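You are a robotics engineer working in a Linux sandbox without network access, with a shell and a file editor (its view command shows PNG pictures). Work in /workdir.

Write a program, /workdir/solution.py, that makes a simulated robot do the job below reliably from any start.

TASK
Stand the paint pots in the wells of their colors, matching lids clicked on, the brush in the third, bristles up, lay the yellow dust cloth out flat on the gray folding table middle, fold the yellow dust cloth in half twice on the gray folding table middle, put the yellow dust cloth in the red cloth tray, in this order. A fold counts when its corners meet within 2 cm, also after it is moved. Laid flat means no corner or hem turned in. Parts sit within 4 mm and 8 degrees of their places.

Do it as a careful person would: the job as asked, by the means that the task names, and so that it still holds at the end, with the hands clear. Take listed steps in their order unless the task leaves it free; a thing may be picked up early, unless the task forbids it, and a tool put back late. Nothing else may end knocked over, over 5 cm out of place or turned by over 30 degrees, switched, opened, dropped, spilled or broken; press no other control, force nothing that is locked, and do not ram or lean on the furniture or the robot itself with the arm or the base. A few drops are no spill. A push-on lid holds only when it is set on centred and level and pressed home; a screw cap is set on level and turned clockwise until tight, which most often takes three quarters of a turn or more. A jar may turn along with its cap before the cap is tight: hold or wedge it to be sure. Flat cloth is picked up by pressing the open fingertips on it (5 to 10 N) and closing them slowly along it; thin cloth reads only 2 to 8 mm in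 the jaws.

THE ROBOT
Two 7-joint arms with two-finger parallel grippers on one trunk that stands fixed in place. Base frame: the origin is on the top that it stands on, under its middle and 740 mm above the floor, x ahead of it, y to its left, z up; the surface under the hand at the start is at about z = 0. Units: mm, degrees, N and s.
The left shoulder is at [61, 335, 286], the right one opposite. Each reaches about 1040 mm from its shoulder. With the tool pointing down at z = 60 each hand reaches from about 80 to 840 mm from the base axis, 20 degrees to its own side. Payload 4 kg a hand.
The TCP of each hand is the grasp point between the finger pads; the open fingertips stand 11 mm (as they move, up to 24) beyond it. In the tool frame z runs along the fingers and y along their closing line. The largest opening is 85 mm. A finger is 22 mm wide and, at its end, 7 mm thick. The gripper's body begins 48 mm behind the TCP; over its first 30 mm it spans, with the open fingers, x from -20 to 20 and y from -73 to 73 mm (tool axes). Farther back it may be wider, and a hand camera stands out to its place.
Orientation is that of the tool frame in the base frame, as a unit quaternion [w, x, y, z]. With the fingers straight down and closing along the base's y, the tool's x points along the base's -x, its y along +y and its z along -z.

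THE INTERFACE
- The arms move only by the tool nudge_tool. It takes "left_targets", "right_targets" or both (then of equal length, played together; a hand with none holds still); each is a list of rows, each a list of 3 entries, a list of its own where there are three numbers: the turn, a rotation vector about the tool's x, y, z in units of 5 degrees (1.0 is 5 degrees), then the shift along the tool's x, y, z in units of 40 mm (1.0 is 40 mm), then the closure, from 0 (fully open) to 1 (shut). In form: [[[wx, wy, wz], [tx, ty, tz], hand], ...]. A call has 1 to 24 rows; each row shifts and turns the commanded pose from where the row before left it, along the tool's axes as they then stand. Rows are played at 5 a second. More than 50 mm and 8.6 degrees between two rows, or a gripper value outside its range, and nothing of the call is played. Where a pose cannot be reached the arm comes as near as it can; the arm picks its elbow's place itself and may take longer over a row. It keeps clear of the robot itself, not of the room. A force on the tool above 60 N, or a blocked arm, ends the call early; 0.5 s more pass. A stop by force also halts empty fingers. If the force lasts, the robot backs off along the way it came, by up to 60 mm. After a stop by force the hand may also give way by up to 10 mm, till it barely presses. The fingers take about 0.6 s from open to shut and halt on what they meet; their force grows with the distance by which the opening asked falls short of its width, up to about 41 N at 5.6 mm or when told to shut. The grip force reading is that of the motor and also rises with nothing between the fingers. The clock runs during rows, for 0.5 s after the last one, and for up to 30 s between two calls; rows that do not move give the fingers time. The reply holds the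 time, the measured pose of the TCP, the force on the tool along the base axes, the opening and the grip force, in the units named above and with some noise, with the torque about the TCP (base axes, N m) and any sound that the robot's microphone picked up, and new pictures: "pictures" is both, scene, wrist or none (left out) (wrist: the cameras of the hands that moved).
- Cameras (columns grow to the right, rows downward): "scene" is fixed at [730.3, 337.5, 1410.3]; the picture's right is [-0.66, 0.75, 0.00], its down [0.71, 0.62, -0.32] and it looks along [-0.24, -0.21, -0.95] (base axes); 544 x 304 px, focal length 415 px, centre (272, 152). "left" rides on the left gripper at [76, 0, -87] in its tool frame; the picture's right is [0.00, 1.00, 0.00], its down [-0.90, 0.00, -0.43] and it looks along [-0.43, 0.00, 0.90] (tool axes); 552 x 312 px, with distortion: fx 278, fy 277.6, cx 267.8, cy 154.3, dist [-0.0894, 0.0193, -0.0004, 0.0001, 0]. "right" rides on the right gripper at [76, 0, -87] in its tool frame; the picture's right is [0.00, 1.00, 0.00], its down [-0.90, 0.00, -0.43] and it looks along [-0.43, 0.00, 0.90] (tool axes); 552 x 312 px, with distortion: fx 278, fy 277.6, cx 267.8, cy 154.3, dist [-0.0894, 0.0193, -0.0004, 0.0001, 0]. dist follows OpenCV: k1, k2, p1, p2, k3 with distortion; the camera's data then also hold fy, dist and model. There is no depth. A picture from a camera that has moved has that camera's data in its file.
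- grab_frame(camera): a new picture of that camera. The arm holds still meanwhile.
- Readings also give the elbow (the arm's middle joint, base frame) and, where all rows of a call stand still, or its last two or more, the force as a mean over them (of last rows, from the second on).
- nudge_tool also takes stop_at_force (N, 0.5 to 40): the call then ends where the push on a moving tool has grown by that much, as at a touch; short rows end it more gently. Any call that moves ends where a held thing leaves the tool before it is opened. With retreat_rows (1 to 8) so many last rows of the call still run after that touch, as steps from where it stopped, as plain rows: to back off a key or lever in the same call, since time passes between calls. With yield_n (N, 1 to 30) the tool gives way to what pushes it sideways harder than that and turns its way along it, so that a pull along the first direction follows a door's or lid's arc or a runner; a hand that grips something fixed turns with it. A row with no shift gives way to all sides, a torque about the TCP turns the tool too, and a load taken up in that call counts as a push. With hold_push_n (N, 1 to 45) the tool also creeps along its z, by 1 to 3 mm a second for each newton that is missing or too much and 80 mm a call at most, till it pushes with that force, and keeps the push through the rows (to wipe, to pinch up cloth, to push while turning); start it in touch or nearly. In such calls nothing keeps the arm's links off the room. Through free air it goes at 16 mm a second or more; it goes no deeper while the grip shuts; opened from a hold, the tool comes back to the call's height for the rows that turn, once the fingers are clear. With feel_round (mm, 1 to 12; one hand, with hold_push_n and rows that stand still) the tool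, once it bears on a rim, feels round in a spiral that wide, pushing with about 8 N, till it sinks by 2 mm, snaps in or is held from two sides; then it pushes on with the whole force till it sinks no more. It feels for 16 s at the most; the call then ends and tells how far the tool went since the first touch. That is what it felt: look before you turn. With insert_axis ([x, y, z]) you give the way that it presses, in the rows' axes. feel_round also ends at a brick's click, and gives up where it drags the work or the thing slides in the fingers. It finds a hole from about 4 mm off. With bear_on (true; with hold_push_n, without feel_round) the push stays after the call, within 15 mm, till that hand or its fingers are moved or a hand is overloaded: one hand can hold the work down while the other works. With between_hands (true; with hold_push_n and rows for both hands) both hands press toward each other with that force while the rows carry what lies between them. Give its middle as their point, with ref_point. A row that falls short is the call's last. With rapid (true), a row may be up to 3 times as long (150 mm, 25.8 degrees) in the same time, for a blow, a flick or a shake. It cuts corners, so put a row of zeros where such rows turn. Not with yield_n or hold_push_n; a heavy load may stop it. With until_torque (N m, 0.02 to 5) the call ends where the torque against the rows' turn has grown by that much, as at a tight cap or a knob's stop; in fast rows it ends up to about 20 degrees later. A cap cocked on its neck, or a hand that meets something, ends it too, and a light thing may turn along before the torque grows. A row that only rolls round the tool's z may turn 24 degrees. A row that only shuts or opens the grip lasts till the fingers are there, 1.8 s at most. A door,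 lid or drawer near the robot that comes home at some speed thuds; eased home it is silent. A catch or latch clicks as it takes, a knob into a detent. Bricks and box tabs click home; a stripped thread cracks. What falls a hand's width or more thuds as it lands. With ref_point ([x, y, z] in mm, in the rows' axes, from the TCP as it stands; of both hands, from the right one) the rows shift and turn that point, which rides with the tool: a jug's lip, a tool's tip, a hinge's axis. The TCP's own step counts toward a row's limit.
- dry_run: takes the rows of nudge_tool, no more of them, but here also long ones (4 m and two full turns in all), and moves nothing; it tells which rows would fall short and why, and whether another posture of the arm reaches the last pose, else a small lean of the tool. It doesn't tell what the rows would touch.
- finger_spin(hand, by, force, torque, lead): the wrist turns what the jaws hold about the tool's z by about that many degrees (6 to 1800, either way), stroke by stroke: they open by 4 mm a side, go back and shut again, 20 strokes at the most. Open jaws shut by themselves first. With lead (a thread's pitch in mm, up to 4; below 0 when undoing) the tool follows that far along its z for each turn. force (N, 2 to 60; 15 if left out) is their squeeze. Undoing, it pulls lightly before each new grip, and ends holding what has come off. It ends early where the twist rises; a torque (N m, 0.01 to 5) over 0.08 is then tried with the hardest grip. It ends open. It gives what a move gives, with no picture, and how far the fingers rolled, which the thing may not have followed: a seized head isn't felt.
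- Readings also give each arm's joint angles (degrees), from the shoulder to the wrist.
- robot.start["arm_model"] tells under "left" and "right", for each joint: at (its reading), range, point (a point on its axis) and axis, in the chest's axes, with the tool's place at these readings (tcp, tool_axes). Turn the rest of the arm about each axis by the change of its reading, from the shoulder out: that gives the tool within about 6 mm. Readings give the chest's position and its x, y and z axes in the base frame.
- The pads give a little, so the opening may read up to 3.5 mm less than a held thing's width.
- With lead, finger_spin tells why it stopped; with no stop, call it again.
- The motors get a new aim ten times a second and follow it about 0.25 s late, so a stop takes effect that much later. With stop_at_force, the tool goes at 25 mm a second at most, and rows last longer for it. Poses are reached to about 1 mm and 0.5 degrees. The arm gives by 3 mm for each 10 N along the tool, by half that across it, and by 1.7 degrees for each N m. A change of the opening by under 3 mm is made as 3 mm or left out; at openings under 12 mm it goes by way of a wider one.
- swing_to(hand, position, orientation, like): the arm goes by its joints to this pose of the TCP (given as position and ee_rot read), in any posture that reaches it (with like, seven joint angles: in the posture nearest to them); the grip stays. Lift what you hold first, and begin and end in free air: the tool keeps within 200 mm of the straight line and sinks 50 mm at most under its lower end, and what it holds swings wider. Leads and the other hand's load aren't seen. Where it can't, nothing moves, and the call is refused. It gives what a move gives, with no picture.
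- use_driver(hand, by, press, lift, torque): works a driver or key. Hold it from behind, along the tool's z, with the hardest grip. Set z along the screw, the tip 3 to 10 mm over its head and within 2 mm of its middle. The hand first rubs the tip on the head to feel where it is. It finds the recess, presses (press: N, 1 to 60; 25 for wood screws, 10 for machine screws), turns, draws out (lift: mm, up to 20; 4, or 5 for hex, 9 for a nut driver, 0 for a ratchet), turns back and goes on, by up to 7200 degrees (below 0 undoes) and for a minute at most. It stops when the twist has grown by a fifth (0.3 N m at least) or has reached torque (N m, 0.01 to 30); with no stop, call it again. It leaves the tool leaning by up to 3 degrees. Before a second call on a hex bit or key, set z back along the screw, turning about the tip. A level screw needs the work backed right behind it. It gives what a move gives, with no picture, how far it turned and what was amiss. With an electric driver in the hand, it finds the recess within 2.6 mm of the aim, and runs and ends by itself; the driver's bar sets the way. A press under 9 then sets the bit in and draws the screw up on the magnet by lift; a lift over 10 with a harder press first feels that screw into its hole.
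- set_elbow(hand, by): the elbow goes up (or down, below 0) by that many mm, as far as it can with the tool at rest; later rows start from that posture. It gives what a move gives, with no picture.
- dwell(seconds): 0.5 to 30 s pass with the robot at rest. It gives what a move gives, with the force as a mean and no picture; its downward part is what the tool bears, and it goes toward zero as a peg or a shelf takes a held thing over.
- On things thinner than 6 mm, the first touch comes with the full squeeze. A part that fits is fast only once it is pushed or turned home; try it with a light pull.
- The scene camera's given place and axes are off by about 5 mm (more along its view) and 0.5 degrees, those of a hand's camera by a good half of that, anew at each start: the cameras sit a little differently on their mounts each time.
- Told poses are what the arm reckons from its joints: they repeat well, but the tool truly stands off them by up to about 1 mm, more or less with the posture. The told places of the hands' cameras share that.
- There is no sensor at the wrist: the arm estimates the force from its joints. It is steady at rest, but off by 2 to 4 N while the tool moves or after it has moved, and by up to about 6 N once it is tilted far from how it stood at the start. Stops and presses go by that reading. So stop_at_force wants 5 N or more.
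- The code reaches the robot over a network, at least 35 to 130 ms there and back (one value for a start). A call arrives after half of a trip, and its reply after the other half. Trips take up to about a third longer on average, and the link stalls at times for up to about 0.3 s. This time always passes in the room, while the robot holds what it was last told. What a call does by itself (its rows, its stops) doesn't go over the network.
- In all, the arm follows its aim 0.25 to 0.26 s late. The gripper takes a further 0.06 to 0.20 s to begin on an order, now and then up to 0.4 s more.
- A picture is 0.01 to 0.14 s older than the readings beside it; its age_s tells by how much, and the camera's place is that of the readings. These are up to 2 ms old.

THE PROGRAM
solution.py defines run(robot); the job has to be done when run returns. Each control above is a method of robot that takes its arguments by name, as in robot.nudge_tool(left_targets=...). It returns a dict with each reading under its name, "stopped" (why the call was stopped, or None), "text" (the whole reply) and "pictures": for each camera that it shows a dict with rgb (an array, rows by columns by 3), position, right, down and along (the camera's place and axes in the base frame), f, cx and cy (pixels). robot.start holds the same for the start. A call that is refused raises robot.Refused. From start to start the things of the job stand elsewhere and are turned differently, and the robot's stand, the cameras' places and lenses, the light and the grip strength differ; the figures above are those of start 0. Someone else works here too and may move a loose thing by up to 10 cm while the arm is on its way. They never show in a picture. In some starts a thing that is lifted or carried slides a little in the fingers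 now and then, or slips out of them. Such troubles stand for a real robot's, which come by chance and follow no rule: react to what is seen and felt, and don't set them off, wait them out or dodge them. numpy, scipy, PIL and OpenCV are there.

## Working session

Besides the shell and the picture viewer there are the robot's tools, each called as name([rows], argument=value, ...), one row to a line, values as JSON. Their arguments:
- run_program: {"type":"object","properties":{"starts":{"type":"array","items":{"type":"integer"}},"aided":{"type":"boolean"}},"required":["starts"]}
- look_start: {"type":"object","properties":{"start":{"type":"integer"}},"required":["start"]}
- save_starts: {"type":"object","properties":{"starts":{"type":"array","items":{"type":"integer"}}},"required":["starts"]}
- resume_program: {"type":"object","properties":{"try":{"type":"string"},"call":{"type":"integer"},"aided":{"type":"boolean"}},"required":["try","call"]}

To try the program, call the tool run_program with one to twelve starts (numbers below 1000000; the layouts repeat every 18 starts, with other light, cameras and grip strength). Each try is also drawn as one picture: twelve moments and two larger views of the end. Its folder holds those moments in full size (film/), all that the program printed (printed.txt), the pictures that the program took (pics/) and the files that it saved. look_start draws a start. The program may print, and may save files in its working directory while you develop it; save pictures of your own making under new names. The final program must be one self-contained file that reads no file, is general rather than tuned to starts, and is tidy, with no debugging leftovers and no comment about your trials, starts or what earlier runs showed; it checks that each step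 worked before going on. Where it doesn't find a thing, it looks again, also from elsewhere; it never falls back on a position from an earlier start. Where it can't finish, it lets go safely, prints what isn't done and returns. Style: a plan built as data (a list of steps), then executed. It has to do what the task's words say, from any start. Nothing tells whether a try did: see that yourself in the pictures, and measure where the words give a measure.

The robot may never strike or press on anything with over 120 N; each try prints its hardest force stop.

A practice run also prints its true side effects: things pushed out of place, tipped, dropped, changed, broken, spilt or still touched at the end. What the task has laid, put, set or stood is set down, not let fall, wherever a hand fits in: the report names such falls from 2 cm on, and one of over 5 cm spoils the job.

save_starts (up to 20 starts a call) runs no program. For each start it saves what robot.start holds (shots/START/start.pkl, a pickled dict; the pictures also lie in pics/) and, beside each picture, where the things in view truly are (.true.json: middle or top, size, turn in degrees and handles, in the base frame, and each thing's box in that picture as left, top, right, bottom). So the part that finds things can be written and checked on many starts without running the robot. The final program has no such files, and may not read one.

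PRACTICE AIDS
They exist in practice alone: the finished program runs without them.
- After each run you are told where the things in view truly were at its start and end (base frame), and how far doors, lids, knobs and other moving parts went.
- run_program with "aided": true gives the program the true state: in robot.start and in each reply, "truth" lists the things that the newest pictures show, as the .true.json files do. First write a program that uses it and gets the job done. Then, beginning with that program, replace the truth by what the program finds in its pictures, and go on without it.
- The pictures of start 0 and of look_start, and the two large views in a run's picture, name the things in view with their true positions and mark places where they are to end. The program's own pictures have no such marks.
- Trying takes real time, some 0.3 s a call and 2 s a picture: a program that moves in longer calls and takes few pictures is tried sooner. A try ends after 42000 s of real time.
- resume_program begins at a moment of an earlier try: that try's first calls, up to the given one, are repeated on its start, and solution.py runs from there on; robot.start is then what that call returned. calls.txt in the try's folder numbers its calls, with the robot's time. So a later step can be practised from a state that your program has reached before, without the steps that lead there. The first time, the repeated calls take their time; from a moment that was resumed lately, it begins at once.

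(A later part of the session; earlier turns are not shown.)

View /workdir/v/a.png

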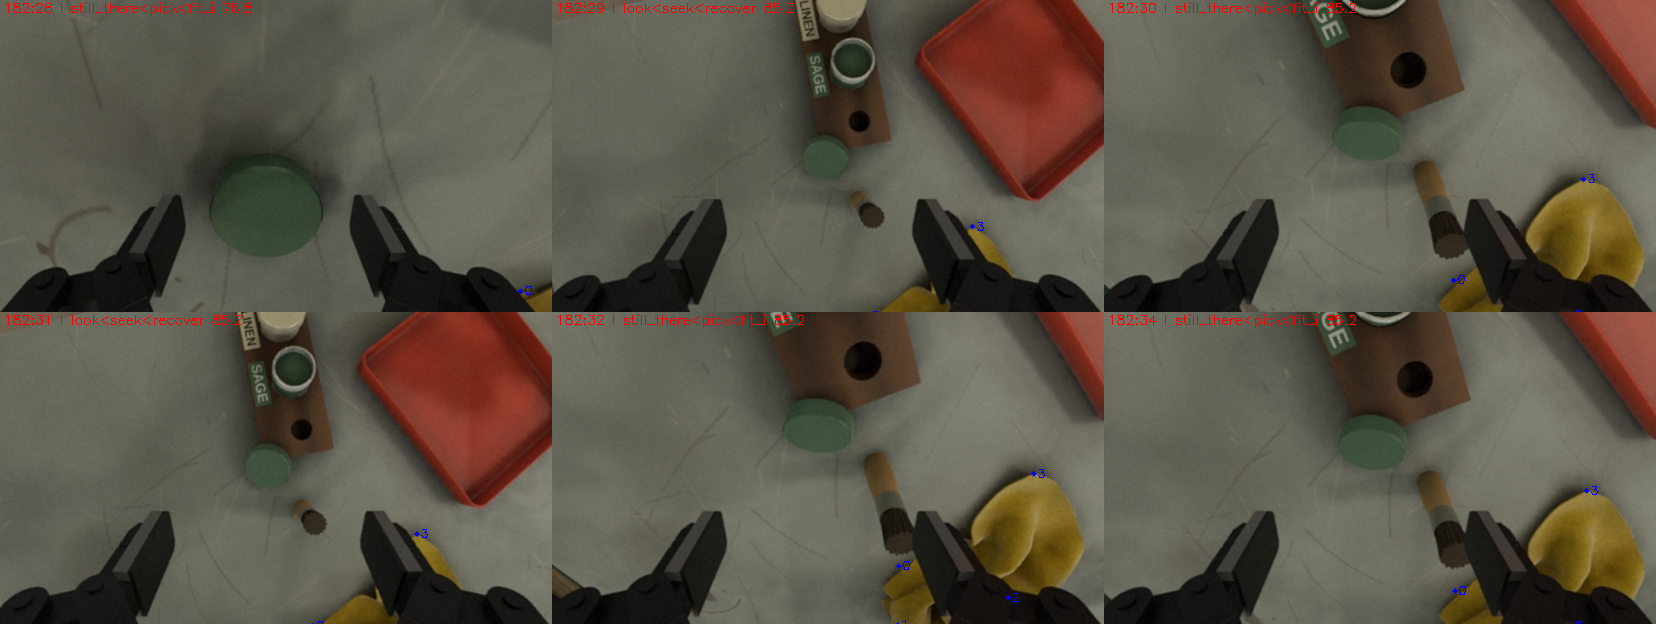

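```bash
cd /workdir && wc -l src/*.py && cat src/h_work.py
```

```text
   278 src/a_core.py
   382 src/b_plan.py
   184 src/c_sight.py
   320 src/d_things.py
    58 src/dev.py
    95 src/dev2.py
   429 src/e_parts.py
   174 src/f_sheet.py
   491 src/g_cloth.py
   411 src/h_work.py
    65 src/i_main.py
    94 src/x1.py
   126 src/x10.py
    83 src/x11.py
     9 src/x12.py
     4 src/x13.py
    38 src/x14.py
    42 src/x15.py
    77 src/x2.py
   127 src/x3.py
    85 src/x4.py
   135 src/x5.py
   183 src/x6.py
    17 src/x7.py
     5 src/x8.py
   127 src/x9.py
  4039 total


# ---------------------------------------------------------------- the steps with the cloth
# A folded cloth's outline is kept in one order. Folded once: an open corner, the two ends of the crease, the other open
# corner. Folded twice: the second crease's open end, the cloth's centre, the first crease's ends, the corners that meet.

HALF, QUARTER = np.array([276.0, 167.0]), np.array([168.0, 139.0])


def ordered(quad, like):
    """The corners of a four-sided figure in the order of those of a like one."""
    orders = [np.roll(quad[::step], shift, 0) for step in (1, -1) for shift in range(4)]
    return min(orders, key=lambda order: ((order - order.mean(0) - like + like.mean(0)) ** 2).sum())


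def fitted(shape, places, firm):
    """A shape, turned and shifted so that its firm corners lie on these places."""
    old, new = (corners[firm] - corners[firm].mean(0) for corners in (shape, places))
    turn = bearing(((old * new).sum(), (spun(old, 90) * new).sum()))
    return spun(shape - shape[firm].mean(0), turn) + places[firm].mean(0)


class ClothWork:
    """Spreading, folding and stowing the cloth; each step ends with a look at what it has done."""
    SHARE, SHORT, OVERSHOOT, BACK = 0.46, 45.0, 3.0, 0.0
    OVERHANG, FACE_LEAN, TRAY_LEAN = 34.0, 70.0, 25.0

    def __init__(self, scene):
        self.scene, self.body, self.handler = scene, scene.body, ClothHandler(scene)
        self.near = None
        self.folds, self.corners, self.floor = 0, None, 0.0     # how often it is folded, and where it lies so
        self.laid, self.first_fold = None, None                 # the flight that last laid it out, and the next one
        self.shunned = []                                       # grips that have not served: place, radius, what is left of their promise
        self.awkward = []                                       # where it has lain flat but could not be folded
        self.landings = []                                      # where it has been laid in this round
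        self.rounds, self.misses, self.creased = 0, 0, False
        self.random = np.random.default_rng(0)

    @property
    def leeway(self):
        """A factor on the limits of the checks: where many rounds have failed, the camera may be measuring a little off."""
        return 1 + 0.04 * np.clip(self.rounds - 5, 0, 7)

    def see(self, height, corners=None, z=2.0):
        """The cloth from above, whole if it can be had; it is sought all over the table if need be."""
        body, scene, yaw = self.body, self.scene, 0.0
        if corners is not None:
            self.near, yaw = corners.mean(0), np.clip(wrap(box_round(corners)[1] + 90, 180), -60, 60)
        if rows_between(body.right.aim, body.rest_pose(body.right)) > 0.5:
            body.travel({body.right: body.rest_pose(body.right)})
        spots, sheet = [spot[0] for spot in SURVEY + FURTHER], None
        for attempt in range(len(spots)):
            view = scene.look(self.near, height, yaw, ahead=0.17 * height)
            try:
                sheet = Sheet(view, self.near, z=z)
            except Trouble:
                self.near, height = np.array(spots[attempt], float), 500
                continue
            self.near = sheet.centre
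            if sheet.whole or attempt >= 3:
                return sheet
            height, yaw = min(height + 50, 560), (yaw, 30, -30)[attempt]
        raise Trouble("the cloth was not found")

    # ------------------------------------------------------------ spreading

    @staticmethod
    def corner_grip(corner, side, opening=40, inset=12):
        """The pinch near a corner that closes along its first or its second side."""
        along, turn = corner.sides[side], (1, -1)[side]
        angle = np.clip((corner.sides[1] - corner.sides[0]) % 360, 30, 90)
        depth = 30 + 12 / math.tan(math.radians(angle))
        return Grip(corner.xy + heading(along) * depth + heading(along + 90 * turn) * inset, along, opening, 15, slant=45 * turn)

    def edge_hold(self, grips, span, body):
        """The hold by two points of the cloth's edge. The wider they are apart, the less hangs below them."""
        length = min(np.prod(CLOTH) / (span + 29), CLOTH[0] + 10)
        return Lay(grips, span, length - 49, 30, max(span + 27, CLOTH[1] - 30), body, nearest=230,
                   lean=(Lay.LEAN / 2, Lay.LEAN, Lay.LEAN, Lay.LEAN, -2.5, -2.5), strict=6,
                   then=lambda flight: [self.first_hold(flight.shape, flight)], after=self.staleness)

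    def hem_hold(self, corners, opening=40, inset=12):
        """The hold by the hem that lies between the first and the last of these four corners."""
        corners = corners[::int(np.sign(-cv2.contourArea(np.float32(corners), True)))]
        inward = bearing(corners[1] + corners[2] - corners[0] - corners[3])
        a, b = corners[[0, 3]] + heading(inward) * (inset - 12) * 0.75
        grips = [self.corner_grip(Corner(a, (inward - 90, inward)), 1, opening, inset),
                 self.corner_grip(Corner(b, (inward, inward + 90)), 0, opening, inset)]
        return self.edge_hold(grips, CLOTH[int(apart(a, b) < 300)] - 5 - 2 * inset, inward)

    def staleness(self, flight):
        """The cost of laying the cloth where it could not be folded, or just as it has been laid in vain."""
        awkward = sum(abs(ordered(quad, flight.shape) - flight.shape).max() < 50 for quad in self.awkward)
        repeats = sum(abs(shape - flight.shape).max() < 50 for shape in self.landings)
        return 15 * awkward + 5 * max(0, repeats - 1)

    def corner_holds(self, sheet, luck):
        """Ways to hang the cloth by a hem or by one corner, each with its promise, the most promising first."""
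        holds = []
        for (worth, a, b, length), sides in itertools.product(sheet.hems(), ((1, 0), (0, 0), (1, 1))):
            grips, askew = [self.corner_grip(a, sides[0]), self.corner_grip(b, sides[1])], sides != (1, 0)
            holds.append((worth * 0.45 ** askew, self.edge_hold(grips, length - 29 - 18 * askew, bearing(b.xy - a.xy) + 90)))
        for corner, side in itertools.product(sheet.corners()[:6], (0, 1)):
            grip = self.corner_grip(corner, side)
            holds.append((0.005 + 0.03 * corner.trust,
                          Lay([grip], 0, math.hypot(*CLOTH) - 45, 30, 200, grip.heading + grip.slant, stray=3, nearest=280)))
        holds = [(worth * self.random.uniform(luck, 1) * math.prod(
            left for grip in hold.grips for xy, radius, left in self.shunned if apart(grip.xy, xy) < radius), hold) for worth, hold in holds]
        return sorted(holds, key=lambda pair: -pair[0])

    def spread(self, sheet, luck):
        """Lifts the cloth and lays it down anew; gives its corners as they are meant to lie, or None."""
        handler, least, flight = self.handler, math.inf, None
        for worth, hold in self.corner_holds(sheet, luck):
            doubt = -25 * math.log(worth + 1e-9)
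            if doubt + 8 > least:
                break
            option = handler.plan(hold)
            if option and doubt + option.cost < least:
                least, flight = doubt + option.cost, option
        if not flight:
            raise Trouble("no corner of the cloth can be reached")
        return self.lay(flight, 9)

    def lay(self, flight, force, thickest=math.inf):
        """Makes a flight that lays the cloth out. A hem that has been held twice running had better trail the next time."""
        grips, held = list(flight.grips.values()), self.handler.pinch(flight, force)
        missed = (held < 1.6) | (held > thickest)
        if missed.any():
            self.shunned += [(grip.xy, 15, 0.25) for grip, miss in zip(grips, missed) if miss]
            return self.handler.put_back(flight, grips[0].opening + 2)
        again = self.laid and all(min(apart(grip.xy, corner) for corner in self.laid.shape[:2]) < 70 for grip in grips)
        self.folds, self.floor, self.laid = 0, 0.0, flight
        self.handler.glide(flight)
        self.landings.append(flight.shape)
        self.handler.set_down(flight)
        self.shunned = [(corner, 70, 0.5) for corner in flight.shape[:2] if again]
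        return flight.shape

    def unfold(self, sheet, attempt):
        """Opens a fold that is not true. A small, light pinch takes the top layer alone."""
        corners, opening, force = ordered(sheet.quad(), self.corners), 36 + 2 * attempt, 7 + attempt
        if self.folds == 1 and attempt < 2:
            flight = self.handler.plan(self.hem_hold(corners, opening, 16))
            if flight and flight.cost < 35:
                return self.lay(flight, force, 3.6)
        if self.folds == 1:
            place, inward = corners[[0, 3]].mean(0), unit(corners[1] - corners[0])
        else:
            place, inward = corners[0] + unit(corners[3] - corners[0]) * (70 if self.floor else 45), unit(corners[1] - corners[0])
        grip = Grip(place + inward * ((31, 46, 38)[attempt % 3] + 8 * self.floor), bearing(inward), opening, height=2 + self.floor, slant=0.0)
        flight = self.handler.plan(Lay([grip], 0, 340, 40, 200, grip.heading, stray=3, nearest=280))
        return flight and self.lay(flight, force)

    def stretch_side(self, ends, lack):
        """Stretches a line between two corners, or else as much of it as can be reached from the end that was last held."""
        held = np.array([bool(self.laid) and min(apart(end, xy) for xy in self.laid.shape[:2]) < 80 for end in ends])
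        moves = np.outer((-1, 1), unit(ends[1] - ends[0]) * (lack + 10))
        for cuts in np.array([(0, 0), (0, 0.28), (0.28, 0), (0, 0.52), (0.52, 0)]):
            spots = ends + (ends[::-1] - ends) * cuts[:, None]
            shares = (1 + 4 * (held & (cuts == 0))) * np.clip((self.handler.room(spots + moves) - 10) / 15, 0.01, 1)
            if (held.all() or not (cuts * held).any()) and self.handler.stretch(spots, moves * shares[:, None] / shares.sum()):
                return True
        return False

    def draw_taut(self, sheet):
        """Stretches the sides or the diagonals that fall short the most; tells whether it could."""
        spots, groups = sheet.slack()
        groups.sort(key=lambda group: 6 * ((0, 2) in group) - max(group.values()))
        return any(any([self.stretch_side(spots[list(pair)], lack) for pair, lack in group.items() if lack > 5]) for group in groups)

    def stroke_tips(self, tips, least):
        """Strokes out the corners that stand up or lie turned over; tells whether there were any."""
        return any([self.handler.stroke(xy, outward, 2 * max(flaw, 9) + 10) for xy, outward, flaw in tips if flaw >= least])

    def turning_holds(self, quad, corner):
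        """The holds that turn most of the cloth over and leave this corner uncovered."""
        for way, share in ((1, 0.74), (1, 0.63), (-1, 0.68)):
            step = way * (-1) ** corner
            near, far = quad.take(corner + step * np.array([(0, -1), (1, 2)]), 0, mode="wrap")
            yield self.middle_hold(*near + (far - near) * share, 2 * share * apart(near[0], far[0]), (14, 14), 46.0, lean=(-10, -20),
                                   strict=30, stray=4, nearest=230, rear=FORBIDDEN * unit(far[0] - near[0]),
                                   then=lambda flight: [self.hem_hold(flight.shape[[3, 0, 1, 2]])])

    def turn_over(self, sheet):
        """Opens a tip that lies turned under: the cloth is turned over, the tip stroked out, and the cloth laid by that hem."""
        flights = map(self.handler.plan, self.turning_holds(sheet.quad(), int(np.argmax(sheet.strays()[1]))))
        flight = next((flight for flight in flights if flight and flight.cost < 40), None)
        if not flight:
            return None
        if self.handler.pinch(flight, 9).min() < 1.6:
            return self.handler.put_back(flight, 48)
        self.handler.glide(flight)
        self.handler.let_go(flight)
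        sheet = self.see(480, flight.shape)
        corners = ordered(sheet.quad(), flight.shape)[[3, 0, 1, 2]]
        if self.stroke_tips([tip for tip in sheet.tips() if min(apart(tip[0], corners[i]) for i in (0, 3)) < 1], 6):
            corners = ordered(self.see(480, corners).quad(), corners)
        flight = self.handler.plan(self.hem_hold(corners))
        return self.lay(flight, 9) if flight else corners

    def smooth(self, sheet, limits):
        """Draws a cloth that lies nearly open taut and strokes its tips out, while that helps; gives the last look."""
        stretches = strokes = 0
        while sheet.fits(CLOTH, 75, 60, 26, 45) and not sheet.fits(CLOTH, *limits):
            if stretches < 2 and not sheet.fits(CLOTH, *limits[:3], 45) and self.draw_taut(sheet):
                stretches += 1
            elif strokes < 1 and sheet.fits(CLOTH, *limits[:3] + 2, 36) and self.stroke_tips(sheet.tips(), limits[3]):
                strokes += 1
            else:
                break
            sheet = self.see(480, sheet.quad())
        return sheet

    def lay_flat(self):
        scene, shape = self.scene, self.corners if self.folds else None
        scene.heap, self.shunned, self.landings, self.rounds = [], [], [], self.rounds + 1
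        self.near = scene.middle + (40, -30) if self.near is None else self.near
        scene.tray.find(scene.look(scene.tray.xy, 400, -20, ahead=60))
        for attempt in range(14):
            sheet = self.see(480, shape, 2 + self.floor)
            limits = np.add((18, 12, 8, 6) if self.creased else (7.5, 10, 7.5, 5.8), np.clip(attempt - 5, 0, 3) * 0.7)
            sheet = self.smooth(sheet, limits)
            if self.handler.outside(sheet.quad()) < 0.3 and sheet.fits(CLOTH, *limits):
                self.first_fold = self.handler.plan(self.first_hold(sheet.quad(), self.laid))
                if self.first_fold and self.first_fold.cost < FORBIDDEN / 2:
                    return
                self.awkward.append(sheet.quad())
            if self.folds and sheet.folded and attempt < 4:
                shape = self.unfold(sheet, attempt)
                continue
            curled = sheet.fits(CLOTH, 22, 16, 14, 36) and sheet.strays()[1].max() > 8.5
            shape = self.turn_over(sheet) if curled else None
            shape = self.spread(sheet, 1.0 if attempt < 2 else 0.4) if shape is None else shape
        raise Trouble("the cloth does not come to lie flat")

    # ------------------------------------------------------------ folding

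    @staticmethod
    def middle_hold(a, b, length, insets, opening, **how):
        """The hold by the two ends of a line across the middle of a cloth of this length."""
        line = unit(b - a)
        grips = [Grip(xy, bearing(line) + 90, opening, upright=7) for xy in (a + line * insets[0], b - line * insets[1])]
        return Hold(grips, apart(a, b) - sum(insets) - 2, (length - opening) / 2, opening / 2 - 4, apart(a, b), **how)

    def first_hold(self, corners, laid):
        """The hold by the middles of the long sides. The hem that the cloth was laid out by had better come underneath."""
        corners = np.roll(corners, -int(apart(corners[1], corners[2]) > apart(corners[0], corners[1])), 0)
        inset = (14, 17, 12)[self.misses % 3]
        return self.middle_hold(corners[:2].mean(0), corners[2:].mean(0), CLOTH[0], (inset, inset), 46.0, lean=(-15, -34, -38),
                                bias=1.0, clockwise=0.12, rear=-5 * heading(laid.course) if laid else np.zeros(2))

    def wings(self, flight):
        """What each hand's camera sees of the pinched cloth: for the leading and the trailing side, how far it reaches."""
        return np.array([wings(self.scene.shoot(hand), hand, flight.ahead) for hand in flight.keys])

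    def fold_once(self):
        flight = self.first_fold
        held, reaches = self.handler.pinch(flight, 9), self.wings(flight)[:, :, 1]
        if held.min() < 1.9 or np.any(abs(reaches[:, 0] - reaches[:, 1]) > 16):
            self.misses += 1
            self.handler.put_back(flight, 80)
            raise Trouble("the middles of the cloth's sides could not be taken")
        self.handler.glide(flight)
        self.handler.let_go(flight)
        self.check_half(flight.shape[[3, 0, 1, 2]], 4.0)

    def check_half(self, corners, slack=0.0):
        """Looks at the cloth that is folded once: a layer that stands out makes it too long, or spoils its outline."""
        sheet = self.see(360, corners)
        self.folds, self.corners = 1, ordered(sheet.quad(), corners)
        first, _, second, open_side = side_lengths(self.corners)
        slack += 4 * (self.leeway - 1)
        if abs(open_side - HALF[0]) > 4.3 + slack or abs(first - second) > 4.5 + slack \
                or not sheet.fits(HALF, 12, 12, 3.4 + slack / 2, 6 + slack):
            raise Trouble("the first fold is not true")

    def press_crease(self):
        a, b = self.corners[1:3]
        line, outward = unit(b - a), unit(a + b - self.corners[0] - self.corners[3])
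        self.handler.pat(np.linspace(a + line * 13, b - line * 13, round(apart(a, b) / 28)) - outward * 7, outward)
        self.creased = True
        self.check_half(self.corners)

    @property
    def edge(self):
        return self.scene.middle[1] + HALF_TABLE[1]

    def slide_to_edge(self, goal, height):
        """Slides the folded cloth to the goal, where a part of it stands out over the table's left edge."""
        firm = goal[:, 1] < self.edge - 60
        for short in (7, 0, 0, 0):
            self.handler.drag(self.corners, goal - (0, short))
            self.corners = fitted(goal, ordered(self.see(height, goal, 3).quad(), goal), firm)
            if abs((self.corners - goal)[~firm, 1].mean()) < 4:
                return
        raise Trouble("the cloth did not come to the table's edge")

    def depth_at_edge(self, xy, outward):
        """How much of the cloth, from this spot of its outline inward, the fingers can take beside the table."""
        return (xy[1] - self.edge - 11 * abs(outward[0]) - 4) / outward[1]

    def arch(self, half):
        """The arch that takes the first corner of a cloth that is folded once to its last."""
        held, outward, length = half[0] + (half[1] - half[0]) * self.SHARE, unit(half[0] - half[3]), apart(half[0], half[3])
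        length += 2 * (held - half[0]) @ outward + self.OVERSHOOT
        return Arch(held - outward * length, bearing(outward), length, self.depth_at_edge(held, outward))

    def place_at_edge(self):
        """Where the cloth that is folded once had best lie for a short side to be taken. That side's corners come first."""
        options, ways = [], []
        for half, course, x in itertools.product((self.corners, self.corners[::-1]), range(90, 121, 5), range(320, 441, 40)):
            turn = wrap(course - bearing(half[0] - half[3]))
            goal = spun(half - half[0] - (half[1] - half[0]) * self.SHARE, turn) + (x, self.edge + self.OVERHANG - 3)
            keys = self.arch(goal).keys(self.SHORT)
            ways.append([*self.handler.edge_approach(keys[0], heading(course)), *keys])
            options.append((((course - 90) / 12) ** 2 + (turn / 60) ** 2 + ((x - 370) / 80) ** 2, half, goal))
        costs = self.body.rate({self.body.left: np.array(ways)}) + [option[0] for option in options]
        if costs.min() >= FORBIDDEN:
            raise Trouble("no place at the table's edge serves")
        return options[np.argmin(costs)][1:]

    def way_back(self, arch, quarter):
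        """The hand's poses that tow the cloth to the table's middle, and the arch and the corners of the fold there."""
        start, centre, shares = tip_of(arch.keys(self.SHORT)[-1])[:2], quarter.mean(0), np.linspace(0, 1, 6)
        rim, options, ways = subdivided(quarter[None, [0, 1, 2, 3, 0]], 3)[0], [], []
        for dx, dy, turn in itertools.product((30, 60, 90), (-30, 20, 60), range(-60, 61, 20)):
            def carried(points, share=1.0):
                return spun(points - centre, turn * share) + centre + (self.scene.middle + (dx, dy) - centre) * share

            there = dataclasses.replace(arch, far=carried(arch.far), course=arch.course + turn)
            tow = [tip_pose(carried(start, share), Arch.END, arch.course + turn * share - 90,
                            heading(arch.course + turn * share) * Arch.LEANS[-1]) for share in shares]
            ways.append([*tow, *there.keys()[Arch.TOP:]])
            room = min(self.handler.room(carried(rim, share)).min() for share in shares[1:])
            options.append((((dx - 30) / 50) ** 2 + (dy / 60) ** 2 + (turn / 35) ** 2 + 25 * self.handler.outside(carried(quarter))
                            + 3 * min(squeeze(room, 5, 40), 20), np.array(tow), there, carried(quarter)))
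        costs = self.body.rate({self.body.left: np.array(ways)}) + [option[0] for option in options]
        if costs.min() >= FORBIDDEN:
            raise Trouble("no way back to the table's middle")
        return options[np.argmin(costs)][1:]

    def close_fold(self, arch):
        keys = arch.keys()
        self.body.play_out(Path(self.body.left).through([keys[Arch.TOP:-3]], 110).through([keys[-3:]], 60).wait(1))

    def reopen_fold(self, arch):
        self.body.play_out(Path(self.body.left).up(25, speed=70).through([arch.keys()[[Arch.TOP + 1, Arch.TOP]]], 110).wait(2))

    def fold_again(self):
        """Both layers of a short side can be taken only at the table's edge. From there they are brought back and folded over."""
        body, hand = self.body, self.body.left
        self.corners, goal = self.place_at_edge()
        self.slide_to_edge(goal, 360)
        half, arch = self.corners, self.arch(self.corners)
        tow, there, quarter = self.way_back(arch, np.array([half[[0, 3]].mean(0), half[1:3].mean(0), half[2], half[3]]))
        keys = arch.keys(self.SHORT)
        self.handler.take_edge(keys[0], heading(arch.course), 1.5)
        body.play_out(Path(hand).through([keys[1:-3]], 110).through([keys[-3:]], 60).wait(1))
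        self.handler.tow(tow)
        self.reopen_fold(there)
        self.close_fold(there)
        self.handler.slip_out(np.r_[heading(there.course) * self.BACK, 0])
        if not self.lies_folded(quarter, 10, 8, 6, 9.5):
            raise Trouble("the second fold is not true")

    def lies_folded(self, corners, *limits):
        """Looks at the cloth that is folded twice."""
        sheet = self.see(260, corners, 3 + self.floor)
        self.folds, self.corners = 2, ordered(sheet.quad(), corners)
        return sheet.fits(QUARTER, *np.multiply(limits, self.leeway))

    # ------------------------------------------------------------ into the tray

    def tray_flight(self):
        """The hand's keys from the grip on the corners that meet, over the table and down into the tray."""
        tray, corners, hand = self.scene.tray, self.corners, self.body.left
        outward = unit(corners[3] - corners[1])
        facing, grip = bearing(outward), corners[3] - outward * self.depth_at_edge(corners[3], outward)
        drop, slant = apart(grip, corners[1]), wrap(facing - bearing(corners[3] - corners[2]))
        ways, costs = [], []
        for turn, side, hanging, landing in itertools.product(range(4), (-90, 90), (20, 32, 44), (self.TRAY_LEAN, 16)):
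            yaw = tray.yaw + 90 * turn
            course = facing + wrap(yaw + slant - facing)
            ahead, slack = heading(course), (np.roll(tray.INSIDE, turn) - QUARTER) / 2
            end = tray.xy + ahead * (drop - math.hypot(*QUARTER) / 2) \
                - spun((slack - np.minimum(20, slack)) * np.sign(heading(slant)), yaw)
            rise = ((0, 4, self.FACE_LEAN), (5, 50, self.FACE_LEAN - 15), (50, 160, 40), (110, drop + 125, 20))
            glide = ((drop + 26, drop + 125, hanging), (drop + 26, drop + 50, hanging), (drop - 6, drop + 2, hanging),
                     (drop / 2 - 16, drop / 2 + 4, (hanging + landing) / 2), (18, 38, landing), (0, 12, landing))
            ways.append([tip_pose(grip - outward * back, z, facing + side, -outward * lean) for back, z, lean in rise]
                        + [tip_pose(end - ahead * back, z, course + side, -ahead * lean) for back, z, lean in glide])
            costs.append(abs(hanging - 30) / 20 + (self.TRAY_LEAN - landing) / 2 + turn % 2)
        costs = self.body.rate({hand: np.array(ways)}) + costs
        if costs.min() >= FORBIDDEN:
            raise Trouble("no way into the tray")
        return np.array(ways[np.argmin(costs)]), outward

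    def stow(self):
        body, hand, tray = self.body, self.body.left, self.scene.tray
        tray.find(self.scene.look(tray.xy, 400, -20, ahead=60))
        shape = self.corners - self.corners[3]
        self.slide_to_edge(spun(shape, 120 - bearing(-shape[1])) + (400, self.edge + self.OVERHANG), 260)
        keys, outward = self.tray_flight()
        self.handler.take_edge(keys[0], outward, 3.3)
        body.play_out(Path(hand).through([keys[1:3]], 110).through([keys[3:5]], 190).through([keys[5:6]], 120).wait(5))
        body.play_out(Path(hand).through([keys[6:8]], 130).through([keys[8:]], 80).wait(1))
        self.handler.slip_out()
        self.floor, turn = tray.FLOOR, bearing(tip_of(keys[-1])[:2] - tip_of(keys[5])[:2]) - bearing(outward)
        if not self.lies_folded(spun(self.corners - self.corners.mean(0), turn) + tray.xy, 12, 12, 8, 16):
            raise Trouble("the cloth does not lie folded in the tray")
```

```bash
cd /workdir && cat old/src_031/h_work.py
```

```text
# ---------------------------------------------------------------- the steps with the cloth
# A folded cloth's outline is kept in one order. Folded once: an open corner, the two ends of the crease, the other open
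# corner. Folded twice: the second crease's open end, the cloth's centre, the first crease's ends, the corners that meet.

HALF, QUARTER = np.array([276.0, 167.0]), np.array([168.0, 139.0])


def ordered(quad, like):
    """The corners of a four-sided figure in the order of those of a like one."""
    orders = [np.roll(quad[::step], shift, 0) for step in (1, -1) for shift in range(4)]
    return min(orders, key=lambda order: ((order - order.mean(0) - like + like.mean(0)) ** 2).sum())


class ClothWork:
    """Spreading, folding and stowing the cloth; each step ends with a look at what it has done."""
    SECOND_INSETS, SECOND_FORCE, SECOND_BIAS = ((30, 14), (36, 14), (36, 14)), 14, 3.5
    SECOND_LEAN = (-12, -24, -34, -38, -38, -38, -38)
    OVERHANG, FACE_LEAN, TRAY_LEAN = 34.0, 70.0, 25.0

    def __init__(self, scene):
        self.scene, self.body, self.handler = scene, scene.body, ClothHandler(scene)
        self.near = None
        self.folds, self.corners, self.floor = 0, None, 0.0     # how often it is folded, and where it lies so
        self.laid, self.first_fold = None, None                 # the flight that last laid it out, and the next one
        self.shunned = []                                       # grips that have not served: place, radius, what is left of their promise
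        self.awkward = []                                       # where it has lain flat but could not be folded
        self.landings = []                                      # where it has been laid in this round
        self.rounds, self.misses, self.creased = 0, 0, False
        self.random = np.random.default_rng(0)

    @property
    def leeway(self):
        """A factor on the limits of the checks: where many rounds have failed, the camera may be measuring a little off."""
        return 1 + 0.04 * np.clip(self.rounds - 5, 0, 7)

    def see(self, height, corners=None, z=2.0):
        """The cloth from above, whole if it can be had; it is sought all over the table if need be."""
        body, scene, yaw = self.body, self.scene, 0.0
        if corners is not None:
            self.near, yaw = corners.mean(0), np.clip(wrap(box_round(corners)[1] + 90, 180), -60, 60)
        if rows_between(body.right.aim, body.rest_pose(body.right)) > 0.5:
            body.travel({body.right: body.rest_pose(body.right)})
        spots, sheet = [spot[0] for spot in SURVEY + FURTHER], None
        for attempt in range(len(spots)):
            view = scene.look(self.near, height, yaw, ahead=0.17 * height)
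            try:
                sheet = Sheet(view, self.near, z=z)
            except Trouble:
                self.near, height = np.array(spots[attempt], float), 500
                continue
            self.near = sheet.centre
            if sheet.whole or attempt >= 3:
                return sheet
            height, yaw = min(height + 50, 560), (yaw, 30, -30)[attempt]
        raise Trouble("the cloth was not found")

    # ------------------------------------------------------------ spreading

    @staticmethod
    def corner_grip(corner, side, opening=40, inset=12):
        """The pinch near a corner that closes along its first or its second side."""
        along, turn = corner.sides[side], (1, -1)[side]
        angle = np.clip((corner.sides[1] - corner.sides[0]) % 360, 30, 90)
        depth = 30 + 12 / math.tan(math.radians(angle))
        return Grip(corner.xy + heading(along) * depth + heading(along + 90 * turn) * inset, along, opening, 15,
                    slant=45 * turn, curled=corner.curled)

    def edge_hold(self, grips, span, body):
        """The hold by two points of the cloth's edge. The wider they are apart, the less hangs below them."""
        length = min(np.prod(CLOTH) / (span + 29), CLOTH[0] + 10)
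        return Lay(grips, span, length - 49, 30, max(span + 27, CLOTH[1] - 30), body, nearest=230,
                   lean=(Lay.LEAN / 2, Lay.LEAN, Lay.LEAN, Lay.LEAN, -2.5, -2.5), strict=6,
                   then=lambda flight: [self.first_hold(flight.shape, flight)], after=self.staleness)

    def staleness(self, flight):
        """The cost of laying the cloth where it could not be folded, or just as it has been laid in vain."""
        awkward = sum(abs(ordered(quad, flight.shape) - flight.shape).max() < 50 for quad in self.awkward)
        repeats = sum(abs(shape - flight.shape).max() < 50 for shape in self.landings)
        return 15 * awkward + 5 * max(0, repeats - 1)

    def corner_holds(self, sheet, luck):
        """Ways to hang the cloth by a hem or by one corner, each with its promise, the most promising first."""
        holds, curled = [], sheet.curled_hems(self.laid.shape[:2] if self.laid else ())
        hems = curled + [(worth * (0.15 if curled else 1), *hem) for worth, *hem in sheet.hems()]
        for (worth, a, b, length), sides in itertools.product(hems, ((1, 0), (0, 0), (1, 1))):
            grips, askew = [self.corner_grip(a, sides[0]), self.corner_grip(b, sides[1])], sides != (1, 0)
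            holds.append((worth * 0.45 ** askew, self.edge_hold(grips, length - 29 - 18 * askew, bearing(b.xy - a.xy) + 90)))
        for corner, side in itertools.product(sheet.corners()[:6], (0, 1)):
            grip = self.corner_grip(corner, side)
            holds.append((0.005 + 0.03 * corner.trust,
                          Lay([grip], 0, math.hypot(*CLOTH) - 45, 30, 200, grip.heading + grip.slant, stray=3, nearest=280)))
        holds = [(worth * self.random.uniform(luck, 1) * math.prod(
            left for grip in hold.grips for xy, radius, left in self.shunned if apart(grip.xy, xy) < radius), hold) for worth, hold in holds]
        return sorted(holds, key=lambda pair: -pair[0])

    def spread(self, sheet, luck):
        """Lifts the cloth and lays it down anew; gives its corners as they are meant to lie, or None."""
        handler, least, flight = self.handler, math.inf, None
        for worth, hold in self.corner_holds(sheet, luck):
            doubt = -25 * math.log(worth + 1e-9)
            if doubt + 8 > least:
                break
            option = handler.plan(hold)
            if option and doubt + option.cost < least:
                least, flight = doubt + option.cost, option
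        if not flight:
            raise Trouble("no corner of the cloth can be reached")
        return self.lay(flight, 9)

    def lay(self, flight, force, thickest=math.inf):
        """Makes a flight that lays the cloth out. A hem that has been held twice running had better trail the next time."""
        grips, held = list(flight.grips.values()), self.handler.pinch(flight, force)
        missed = (held < 1.6) | (held > thickest)
        if missed.any():
            self.shunned += [(grip.xy, 15, 0.25) for grip, miss in zip(grips, missed) if miss]
            return self.handler.put_back(flight, grips[0].opening + 2)
        again = self.laid and all(min(apart(grip.xy, corner) for corner in self.laid.shape[:2]) < 70 for grip in grips)
        self.folds, self.floor, self.laid = 0, 0.0, flight
        self.handler.glide(flight)
        self.landings.append(flight.shape)
        self.handler.set_down(flight)
        self.shunned = [(corner, 70, 0.5) for corner in flight.shape[:2] if again]
        return flight.shape

    def unfold(self, sheet, attempt):
        """Opens a fold that is not true. A small, light pinch takes the top layer alone."""
        corners, opening, force = ordered(sheet.quad(), self.corners), 36 + 2 * attempt, 7 + attempt
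        if self.folds == 1 and attempt < 2:
            corners = corners[::int(np.sign(-cv2.contourArea(np.float32(corners), True)))]
            a, b, inward = corners[0], corners[3], bearing(corners[1] + corners[2] - corners[0] - corners[3])
            grips = [self.corner_grip(Corner(a + heading(inward) * 3, (inward - 90, inward)), 1, opening, 16),
                     self.corner_grip(Corner(b + heading(inward) * 3, (inward, inward + 90)), 0, opening, 16)]
            flight = self.handler.plan(self.edge_hold(grips, CLOTH[1] - 37, inward))
            if flight and flight.cost < 35:
                return self.lay(flight, force, 3.6)
        if self.folds == 1:
            place, inward = corners[[0, 3]].mean(0), unit(corners[1] - corners[0])
        else:
            place, inward = corners[0] + unit(corners[3] - corners[0]) * (70 if self.floor else 45), unit(corners[1] - corners[0])
        grip = Grip(place + inward * ((31, 46, 38)[attempt % 3] + 8 * self.floor), bearing(inward), opening, height=2 + self.floor, slant=0.0)
        flight = self.handler.plan(Lay([grip], 0, 340, 40, 200, grip.heading, stray=3, nearest=280))
        return flight and self.lay(flight, force)

    def smooth_corners(self, sheet, limit):
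        """Presses down the corners that stand up or have just been uncurled; tells whether there were any.

        A tip that lies turned under is not pressed, for that would set its crease."""
        corners, flaws, flight = sheet.quad(), sheet.strays()[1], self.laid
        wiped = [keys[-1] for hand, keys in flight.keys.items() if flight.grips[hand].curled] if flight else []
        due = [(corner, flaw) for corner, flaw in zip(corners, flaws) if flaw >= limit or any(apart(corner, p) < 70 for p in wiped)]
        if any(10.5 < flaw < 16 for flaw in flaws):
            return False
        for corner, flaw in due:
            outward, inset = unit(corner - corners.mean(0)), np.clip(flaw, 13, 20)
            self.handler.pat([corner - outward * inset], outward, sweep=max(28, 2 * flaw + 16 - inset))
        return bool(due)

    def lay_flat(self):
        scene, shape = self.scene, self.corners if self.folds else None
        scene.heap, self.shunned, self.landings, self.rounds = [], [], [], self.rounds + 1
        self.near = scene.middle + (40, -30) if self.near is None else self.near
        scene.tray.find(scene.look(scene.tray.xy, 400, -20, ahead=60))
        for attempt in range(14):
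            sheet = self.see(480, shape, 2 + self.floor)
            limits = np.add((18, 12, 8, 6) if self.creased else (7.5, 10, 7.5, 5.8), np.clip(attempt - 5, 0, 3) * 0.7)
            placed = self.handler.outside(sheet.quad()) < 0.3
            if placed and sheet.fits(CLOTH, *limits[:3] + 1.5, 33) and self.smooth_corners(sheet, limits[3]):
                sheet = self.see(480, sheet.quad())
            if placed and sheet.fits(CLOTH, *limits):
                self.first_fold = self.handler.plan(self.first_hold(sheet.quad(), self.laid))
                if self.first_fold and self.first_fold.cost < FORBIDDEN / 2:
                    return
                self.awkward.append(sheet.quad())
            if self.folds and sheet.folded and attempt < 4:
                shape = self.unfold(sheet, attempt)
            else:
                shape = self.spread(sheet, 1.0 if attempt < 2 else 0.4)
        raise Trouble("the cloth does not come to lie flat")

    # ------------------------------------------------------------ folding

    @staticmethod
    def middle_hold(a, b, length, insets, opening, **how):
        """The hold by the two ends of a line across the middle of a cloth of this length."""
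        line = unit(b - a)
        grips = [Grip(xy, bearing(line) + 90, opening, upright=7) for xy in (a + line * insets[0], b - line * insets[1])]
        return Hold(grips, apart(a, b) - sum(insets) - 2, (length - opening) / 2, opening / 2 - 4, apart(a, b), **how)

    def first_hold(self, corners, laid):
        """The hold by the middles of the long sides. The hem that the cloth was laid out by had better come underneath."""
        def second_holds(flight):
            half = flight.shape[[3, 0, 1, 2]]
            return [self.second_hold(spun(half - half.mean(0), turn) + half.mean(0) - (abs(turn) * 1.5, 0)) for turn in (0, -5, 5)]

        corners = np.roll(corners, -int(apart(corners[1], corners[2]) > apart(corners[0], corners[1])), 0)
        inset = (14, 17, 12)[self.misses % 3]
        return self.middle_hold(corners[:2].mean(0), corners[2:].mean(0), CLOTH[0], (inset, inset), 46.0, lean=(-15, -34, -38),
                                bias=1.0, clockwise=0.12, rear=-5 * heading(laid.course) if laid else np.zeros(2), then=second_holds)

    def second_hold(self, half):
        """The hold by the middles of the open side and of the crease.

        The half that leads comes underneath and falls a little short. The bias makes up for that, and so does the way
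        in which a top layer comes to lie: slightly to the left of the lower one."""
        def turn_to_edge(flight):
            corners = self.landed_quarter(flight)
            return (wrap(120 - bearing(corners[3] - corners[1])) / 110) ** 2

        a, b = half[[0, 3]].mean(0), half[1:3].mean(0)
        return self.middle_hold(a, b, CLOTH[1], self.SECOND_INSETS[self.rounds % 3], FULL_OPEN, lean=self.SECOND_LEAN,
                                bias=self.SECOND_BIAS, rear=-5 * across(unit(b - a)), after=turn_to_edge)

    @staticmethod
    def landed_quarter(flight):
        open_end = flight.part(-1)[0][0]
        first = apart(open_end, flight.shape[0]) < apart(open_end, flight.shape[1])
        return flight.shape[[0, 1, 2, 3] if first else [1, 0, 3, 2]]

    def wings(self, flight):
        """What each hand's camera sees of the pinched cloth: for the leading and the trailing side, how far it reaches."""
        return np.array([wings(self.scene.shoot(hand), hand, flight.ahead) for hand in flight.keys])

    def fold_once(self):
        flight = self.first_fold
        held, reaches = self.handler.pinch(flight, 9), self.wings(flight)[:, :, 1]
        if held.min() < 1.9 or np.any(abs(reaches[:, 0] - reaches[:, 1]) > 16):
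            self.misses += 1
            self.handler.put_back(flight, 80)
            raise Trouble("the middles of the cloth's sides could not be taken")
        self.handler.glide(flight)
        self.handler.let_go(flight)
        self.check_half(flight.shape[[3, 0, 1, 2]], 4.0)

    def check_half(self, corners, slack=0.0):
        """Looks at the cloth that is folded once: a layer that stands out makes it too long, or spoils its outline."""
        sheet = self.see(360, corners)
        self.folds, self.corners = 1, ordered(sheet.quad(), corners)
        first, _, second, open_side = side_lengths(self.corners)
        slack += 4 * (self.leeway - 1)
        if abs(open_side - HALF[0]) > 4.3 + slack or abs(first - second) > 4.5 + slack \
                or not sheet.fits(HALF, 12, 12, 3.4 + slack / 2, 6 + slack):
            raise Trouble("the first fold is not true")

    def press_crease(self):
        a, b = self.corners[1:3]
        line, outward = unit(b - a), unit(a + b - self.corners[0] - self.corners[3])
        self.handler.pat(np.linspace(a + line * 13, b - line * 13, round(apart(a, b) / 28)) - outward * 7, outward)
        self.creased = True
        self.check_half(self.corners)

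    def fold_again(self):
        """Both layers are held if the pinch at the open side is thick and neither layer stays behind on the table."""
        flight = self.handler.plan(self.second_hold(self.corners))
        if not flight:
            raise Trouble("no way to fold the cloth again")
        held, reaches = self.handler.pinch(flight, self.SECOND_FORCE), self.wings(flight)
        mostly, most = reaches[:, :, 0], reaches[:, :, 1]
        uneven = np.any(abs(np.diff(mostly) + 1) > 13) or np.any(most - mostly > 11)
        if uneven or np.any(held < (3.7, 2.6)) or held.max() > 9.5:
            self.handler.put_back(flight, FULL_OPEN)
            raise Trouble("both layers of the cloth could not be taken")
        self.handler.glide(flight)
        self.handler.let_go(flight)
        if not self.lies_folded(self.landed_quarter(flight), 10, 8, 6, 9.5):
            raise Trouble("the second fold is not true")

    def lies_folded(self, corners, *limits):
        """Looks at the cloth that is folded twice."""
        sheet = self.see(260, corners, 3 + self.floor)
        self.folds, self.corners = 2, ordered(sheet.quad(), corners)
        return sheet.fits(QUARTER, *np.multiply(limits, self.leeway))

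    # ------------------------------------------------------------ into the tray

    def slide_to_edge(self):
        """Slides the folded cloth till the corners that meet stand out over the table's left edge."""
        edge, shape = self.scene.middle[1] + HALF_TABLE[1], self.corners - self.corners[3]
        shape = spun(shape, 120 - bearing(-shape[1]))
        for short in (14, 0, 0, 0):
            goal = shape + (400, edge + self.OVERHANG - short)
            self.handler.drag(self.corners, goal)
            quad = ordered(self.see(260, goal, 3).quad(), goal)
            self.corners = spun(shape - shape[1], bearing(quad[0] - quad[1] + quad[3] - quad[2])
                                - bearing(shape[0] - shape[1] + shape[3] - shape[2])) + quad[1]
            if abs(self.corners[3, 1] - edge - self.OVERHANG) < 4:
                return
        raise Trouble("the cloth did not come to the table's edge")

    def tray_flight(self):
        """The hand's keys from the grip on the corners that meet, over the table and down into the tray."""
        tray, corners, hand = self.scene.tray, self.corners, self.body.left
        outward = unit(corners[3] - corners[1])
        facing, edge = bearing(outward), self.scene.middle[1] + HALF_TABLE[1]
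        grip = corners[3] - outward * (corners[3, 1] - edge - 11 * abs(outward[0]) - 4) / outward[1]
        drop, slant = apart(grip, corners[1]), wrap(facing - bearing(corners[3] - corners[2]))
        ways, costs = [], []
        for turn, side, hanging, landing in itertools.product(range(4), (-90, 90), (20, 32, 44), (self.TRAY_LEAN, 16)):
            yaw = tray.yaw + 90 * turn
            course = facing + wrap(yaw + slant - facing)
            ahead, slack = heading(course), (np.roll(tray.INSIDE, turn) - QUARTER) / 2
            end = tray.xy + ahead * (drop - math.hypot(*QUARTER) / 2) \
                - spun((slack - np.minimum(20, slack)) * np.sign(heading(slant)), yaw)
            rise = ((0, 4, self.FACE_LEAN), (5, 50, self.FACE_LEAN - 15), (50, 160, 40), (110, drop + 125, 20))
            glide = ((drop + 26, drop + 125, hanging), (drop + 26, drop + 50, hanging), (drop - 6, drop + 2, hanging),
                     (drop / 2 - 16, drop / 2 + 4, (hanging + landing) / 2), (18, 38, landing), (0, 12, landing))
            ways.append([tip_pose(grip - outward * back, z, facing + side, -outward * lean) for back, z, lean in rise]
                        + [tip_pose(end - ahead * back, z, course + side, -ahead * lean) for back, z, lean in glide])
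            costs.append(abs(hanging - 30) / 20 + (self.TRAY_LEAN - landing) / 2 + turn % 2)
        costs = self.body.rate({hand: np.array(ways)}) + costs
        if costs.min() >= FORBIDDEN:
            raise Trouble("no way into the tray")
        return np.array(ways[np.argmin(costs)]), outward

    def stow(self):
        body, hand, tray = self.body, self.body.left, self.scene.tray
        tray.find(self.scene.look(tray.xy, 400, -20, ahead=60))
        self.slide_to_edge()
        keys, outward = self.tray_flight()
        beside = moved(keys[0], outward * 55, opening=70)
        body.travel({hand: moved(beside, dz=135)})
        body.play_out(Path(hand).to(beside).to(moved(keys[0], opening=70), speed=70).wait(1))
        body.play_out(Path(hand).grip(14, 4).grip(0).wait(2))
        if hand.opening < 3.3:
            body.play_out(Path(hand).grip(70, 3).to(beside, speed=70).up(135))
            raise Trouble("the fingers did not take all four layers")
        body.play_out(Path(hand).through([keys[1:3]], 110).through([keys[3:5]], 190).through([keys[5:6]], 120).wait(5))
        body.play_out(Path(hand).through([keys[6:8]], 130).through([keys[8:]], 80).wait(1))
        axes, loose = axes_of(hand.aim), moved(hand.aim, opening=32)
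        loose[:3] += axes[:, 1] * np.sign(axes[2, 1]) * 14
        body.play_out(Path(hand).to(loose, rows=3).wait(2))
        body.play_out(Path(hand).to(loose - np.r_[axes[:, 2] * 45, np.zeros(4)], speed=70).up(90))
        self.floor, turn = tray.FLOOR, bearing(tip_of(keys[-1])[:2] - tip_of(keys[5])[:2]) - bearing(outward)
        if not self.lies_folded(spun(self.corners - self.corners.mean(0), turn) + tray.xy, 12, 12, 8, 16):
            raise Trouble("the cloth does not lie folded in the tray")
```

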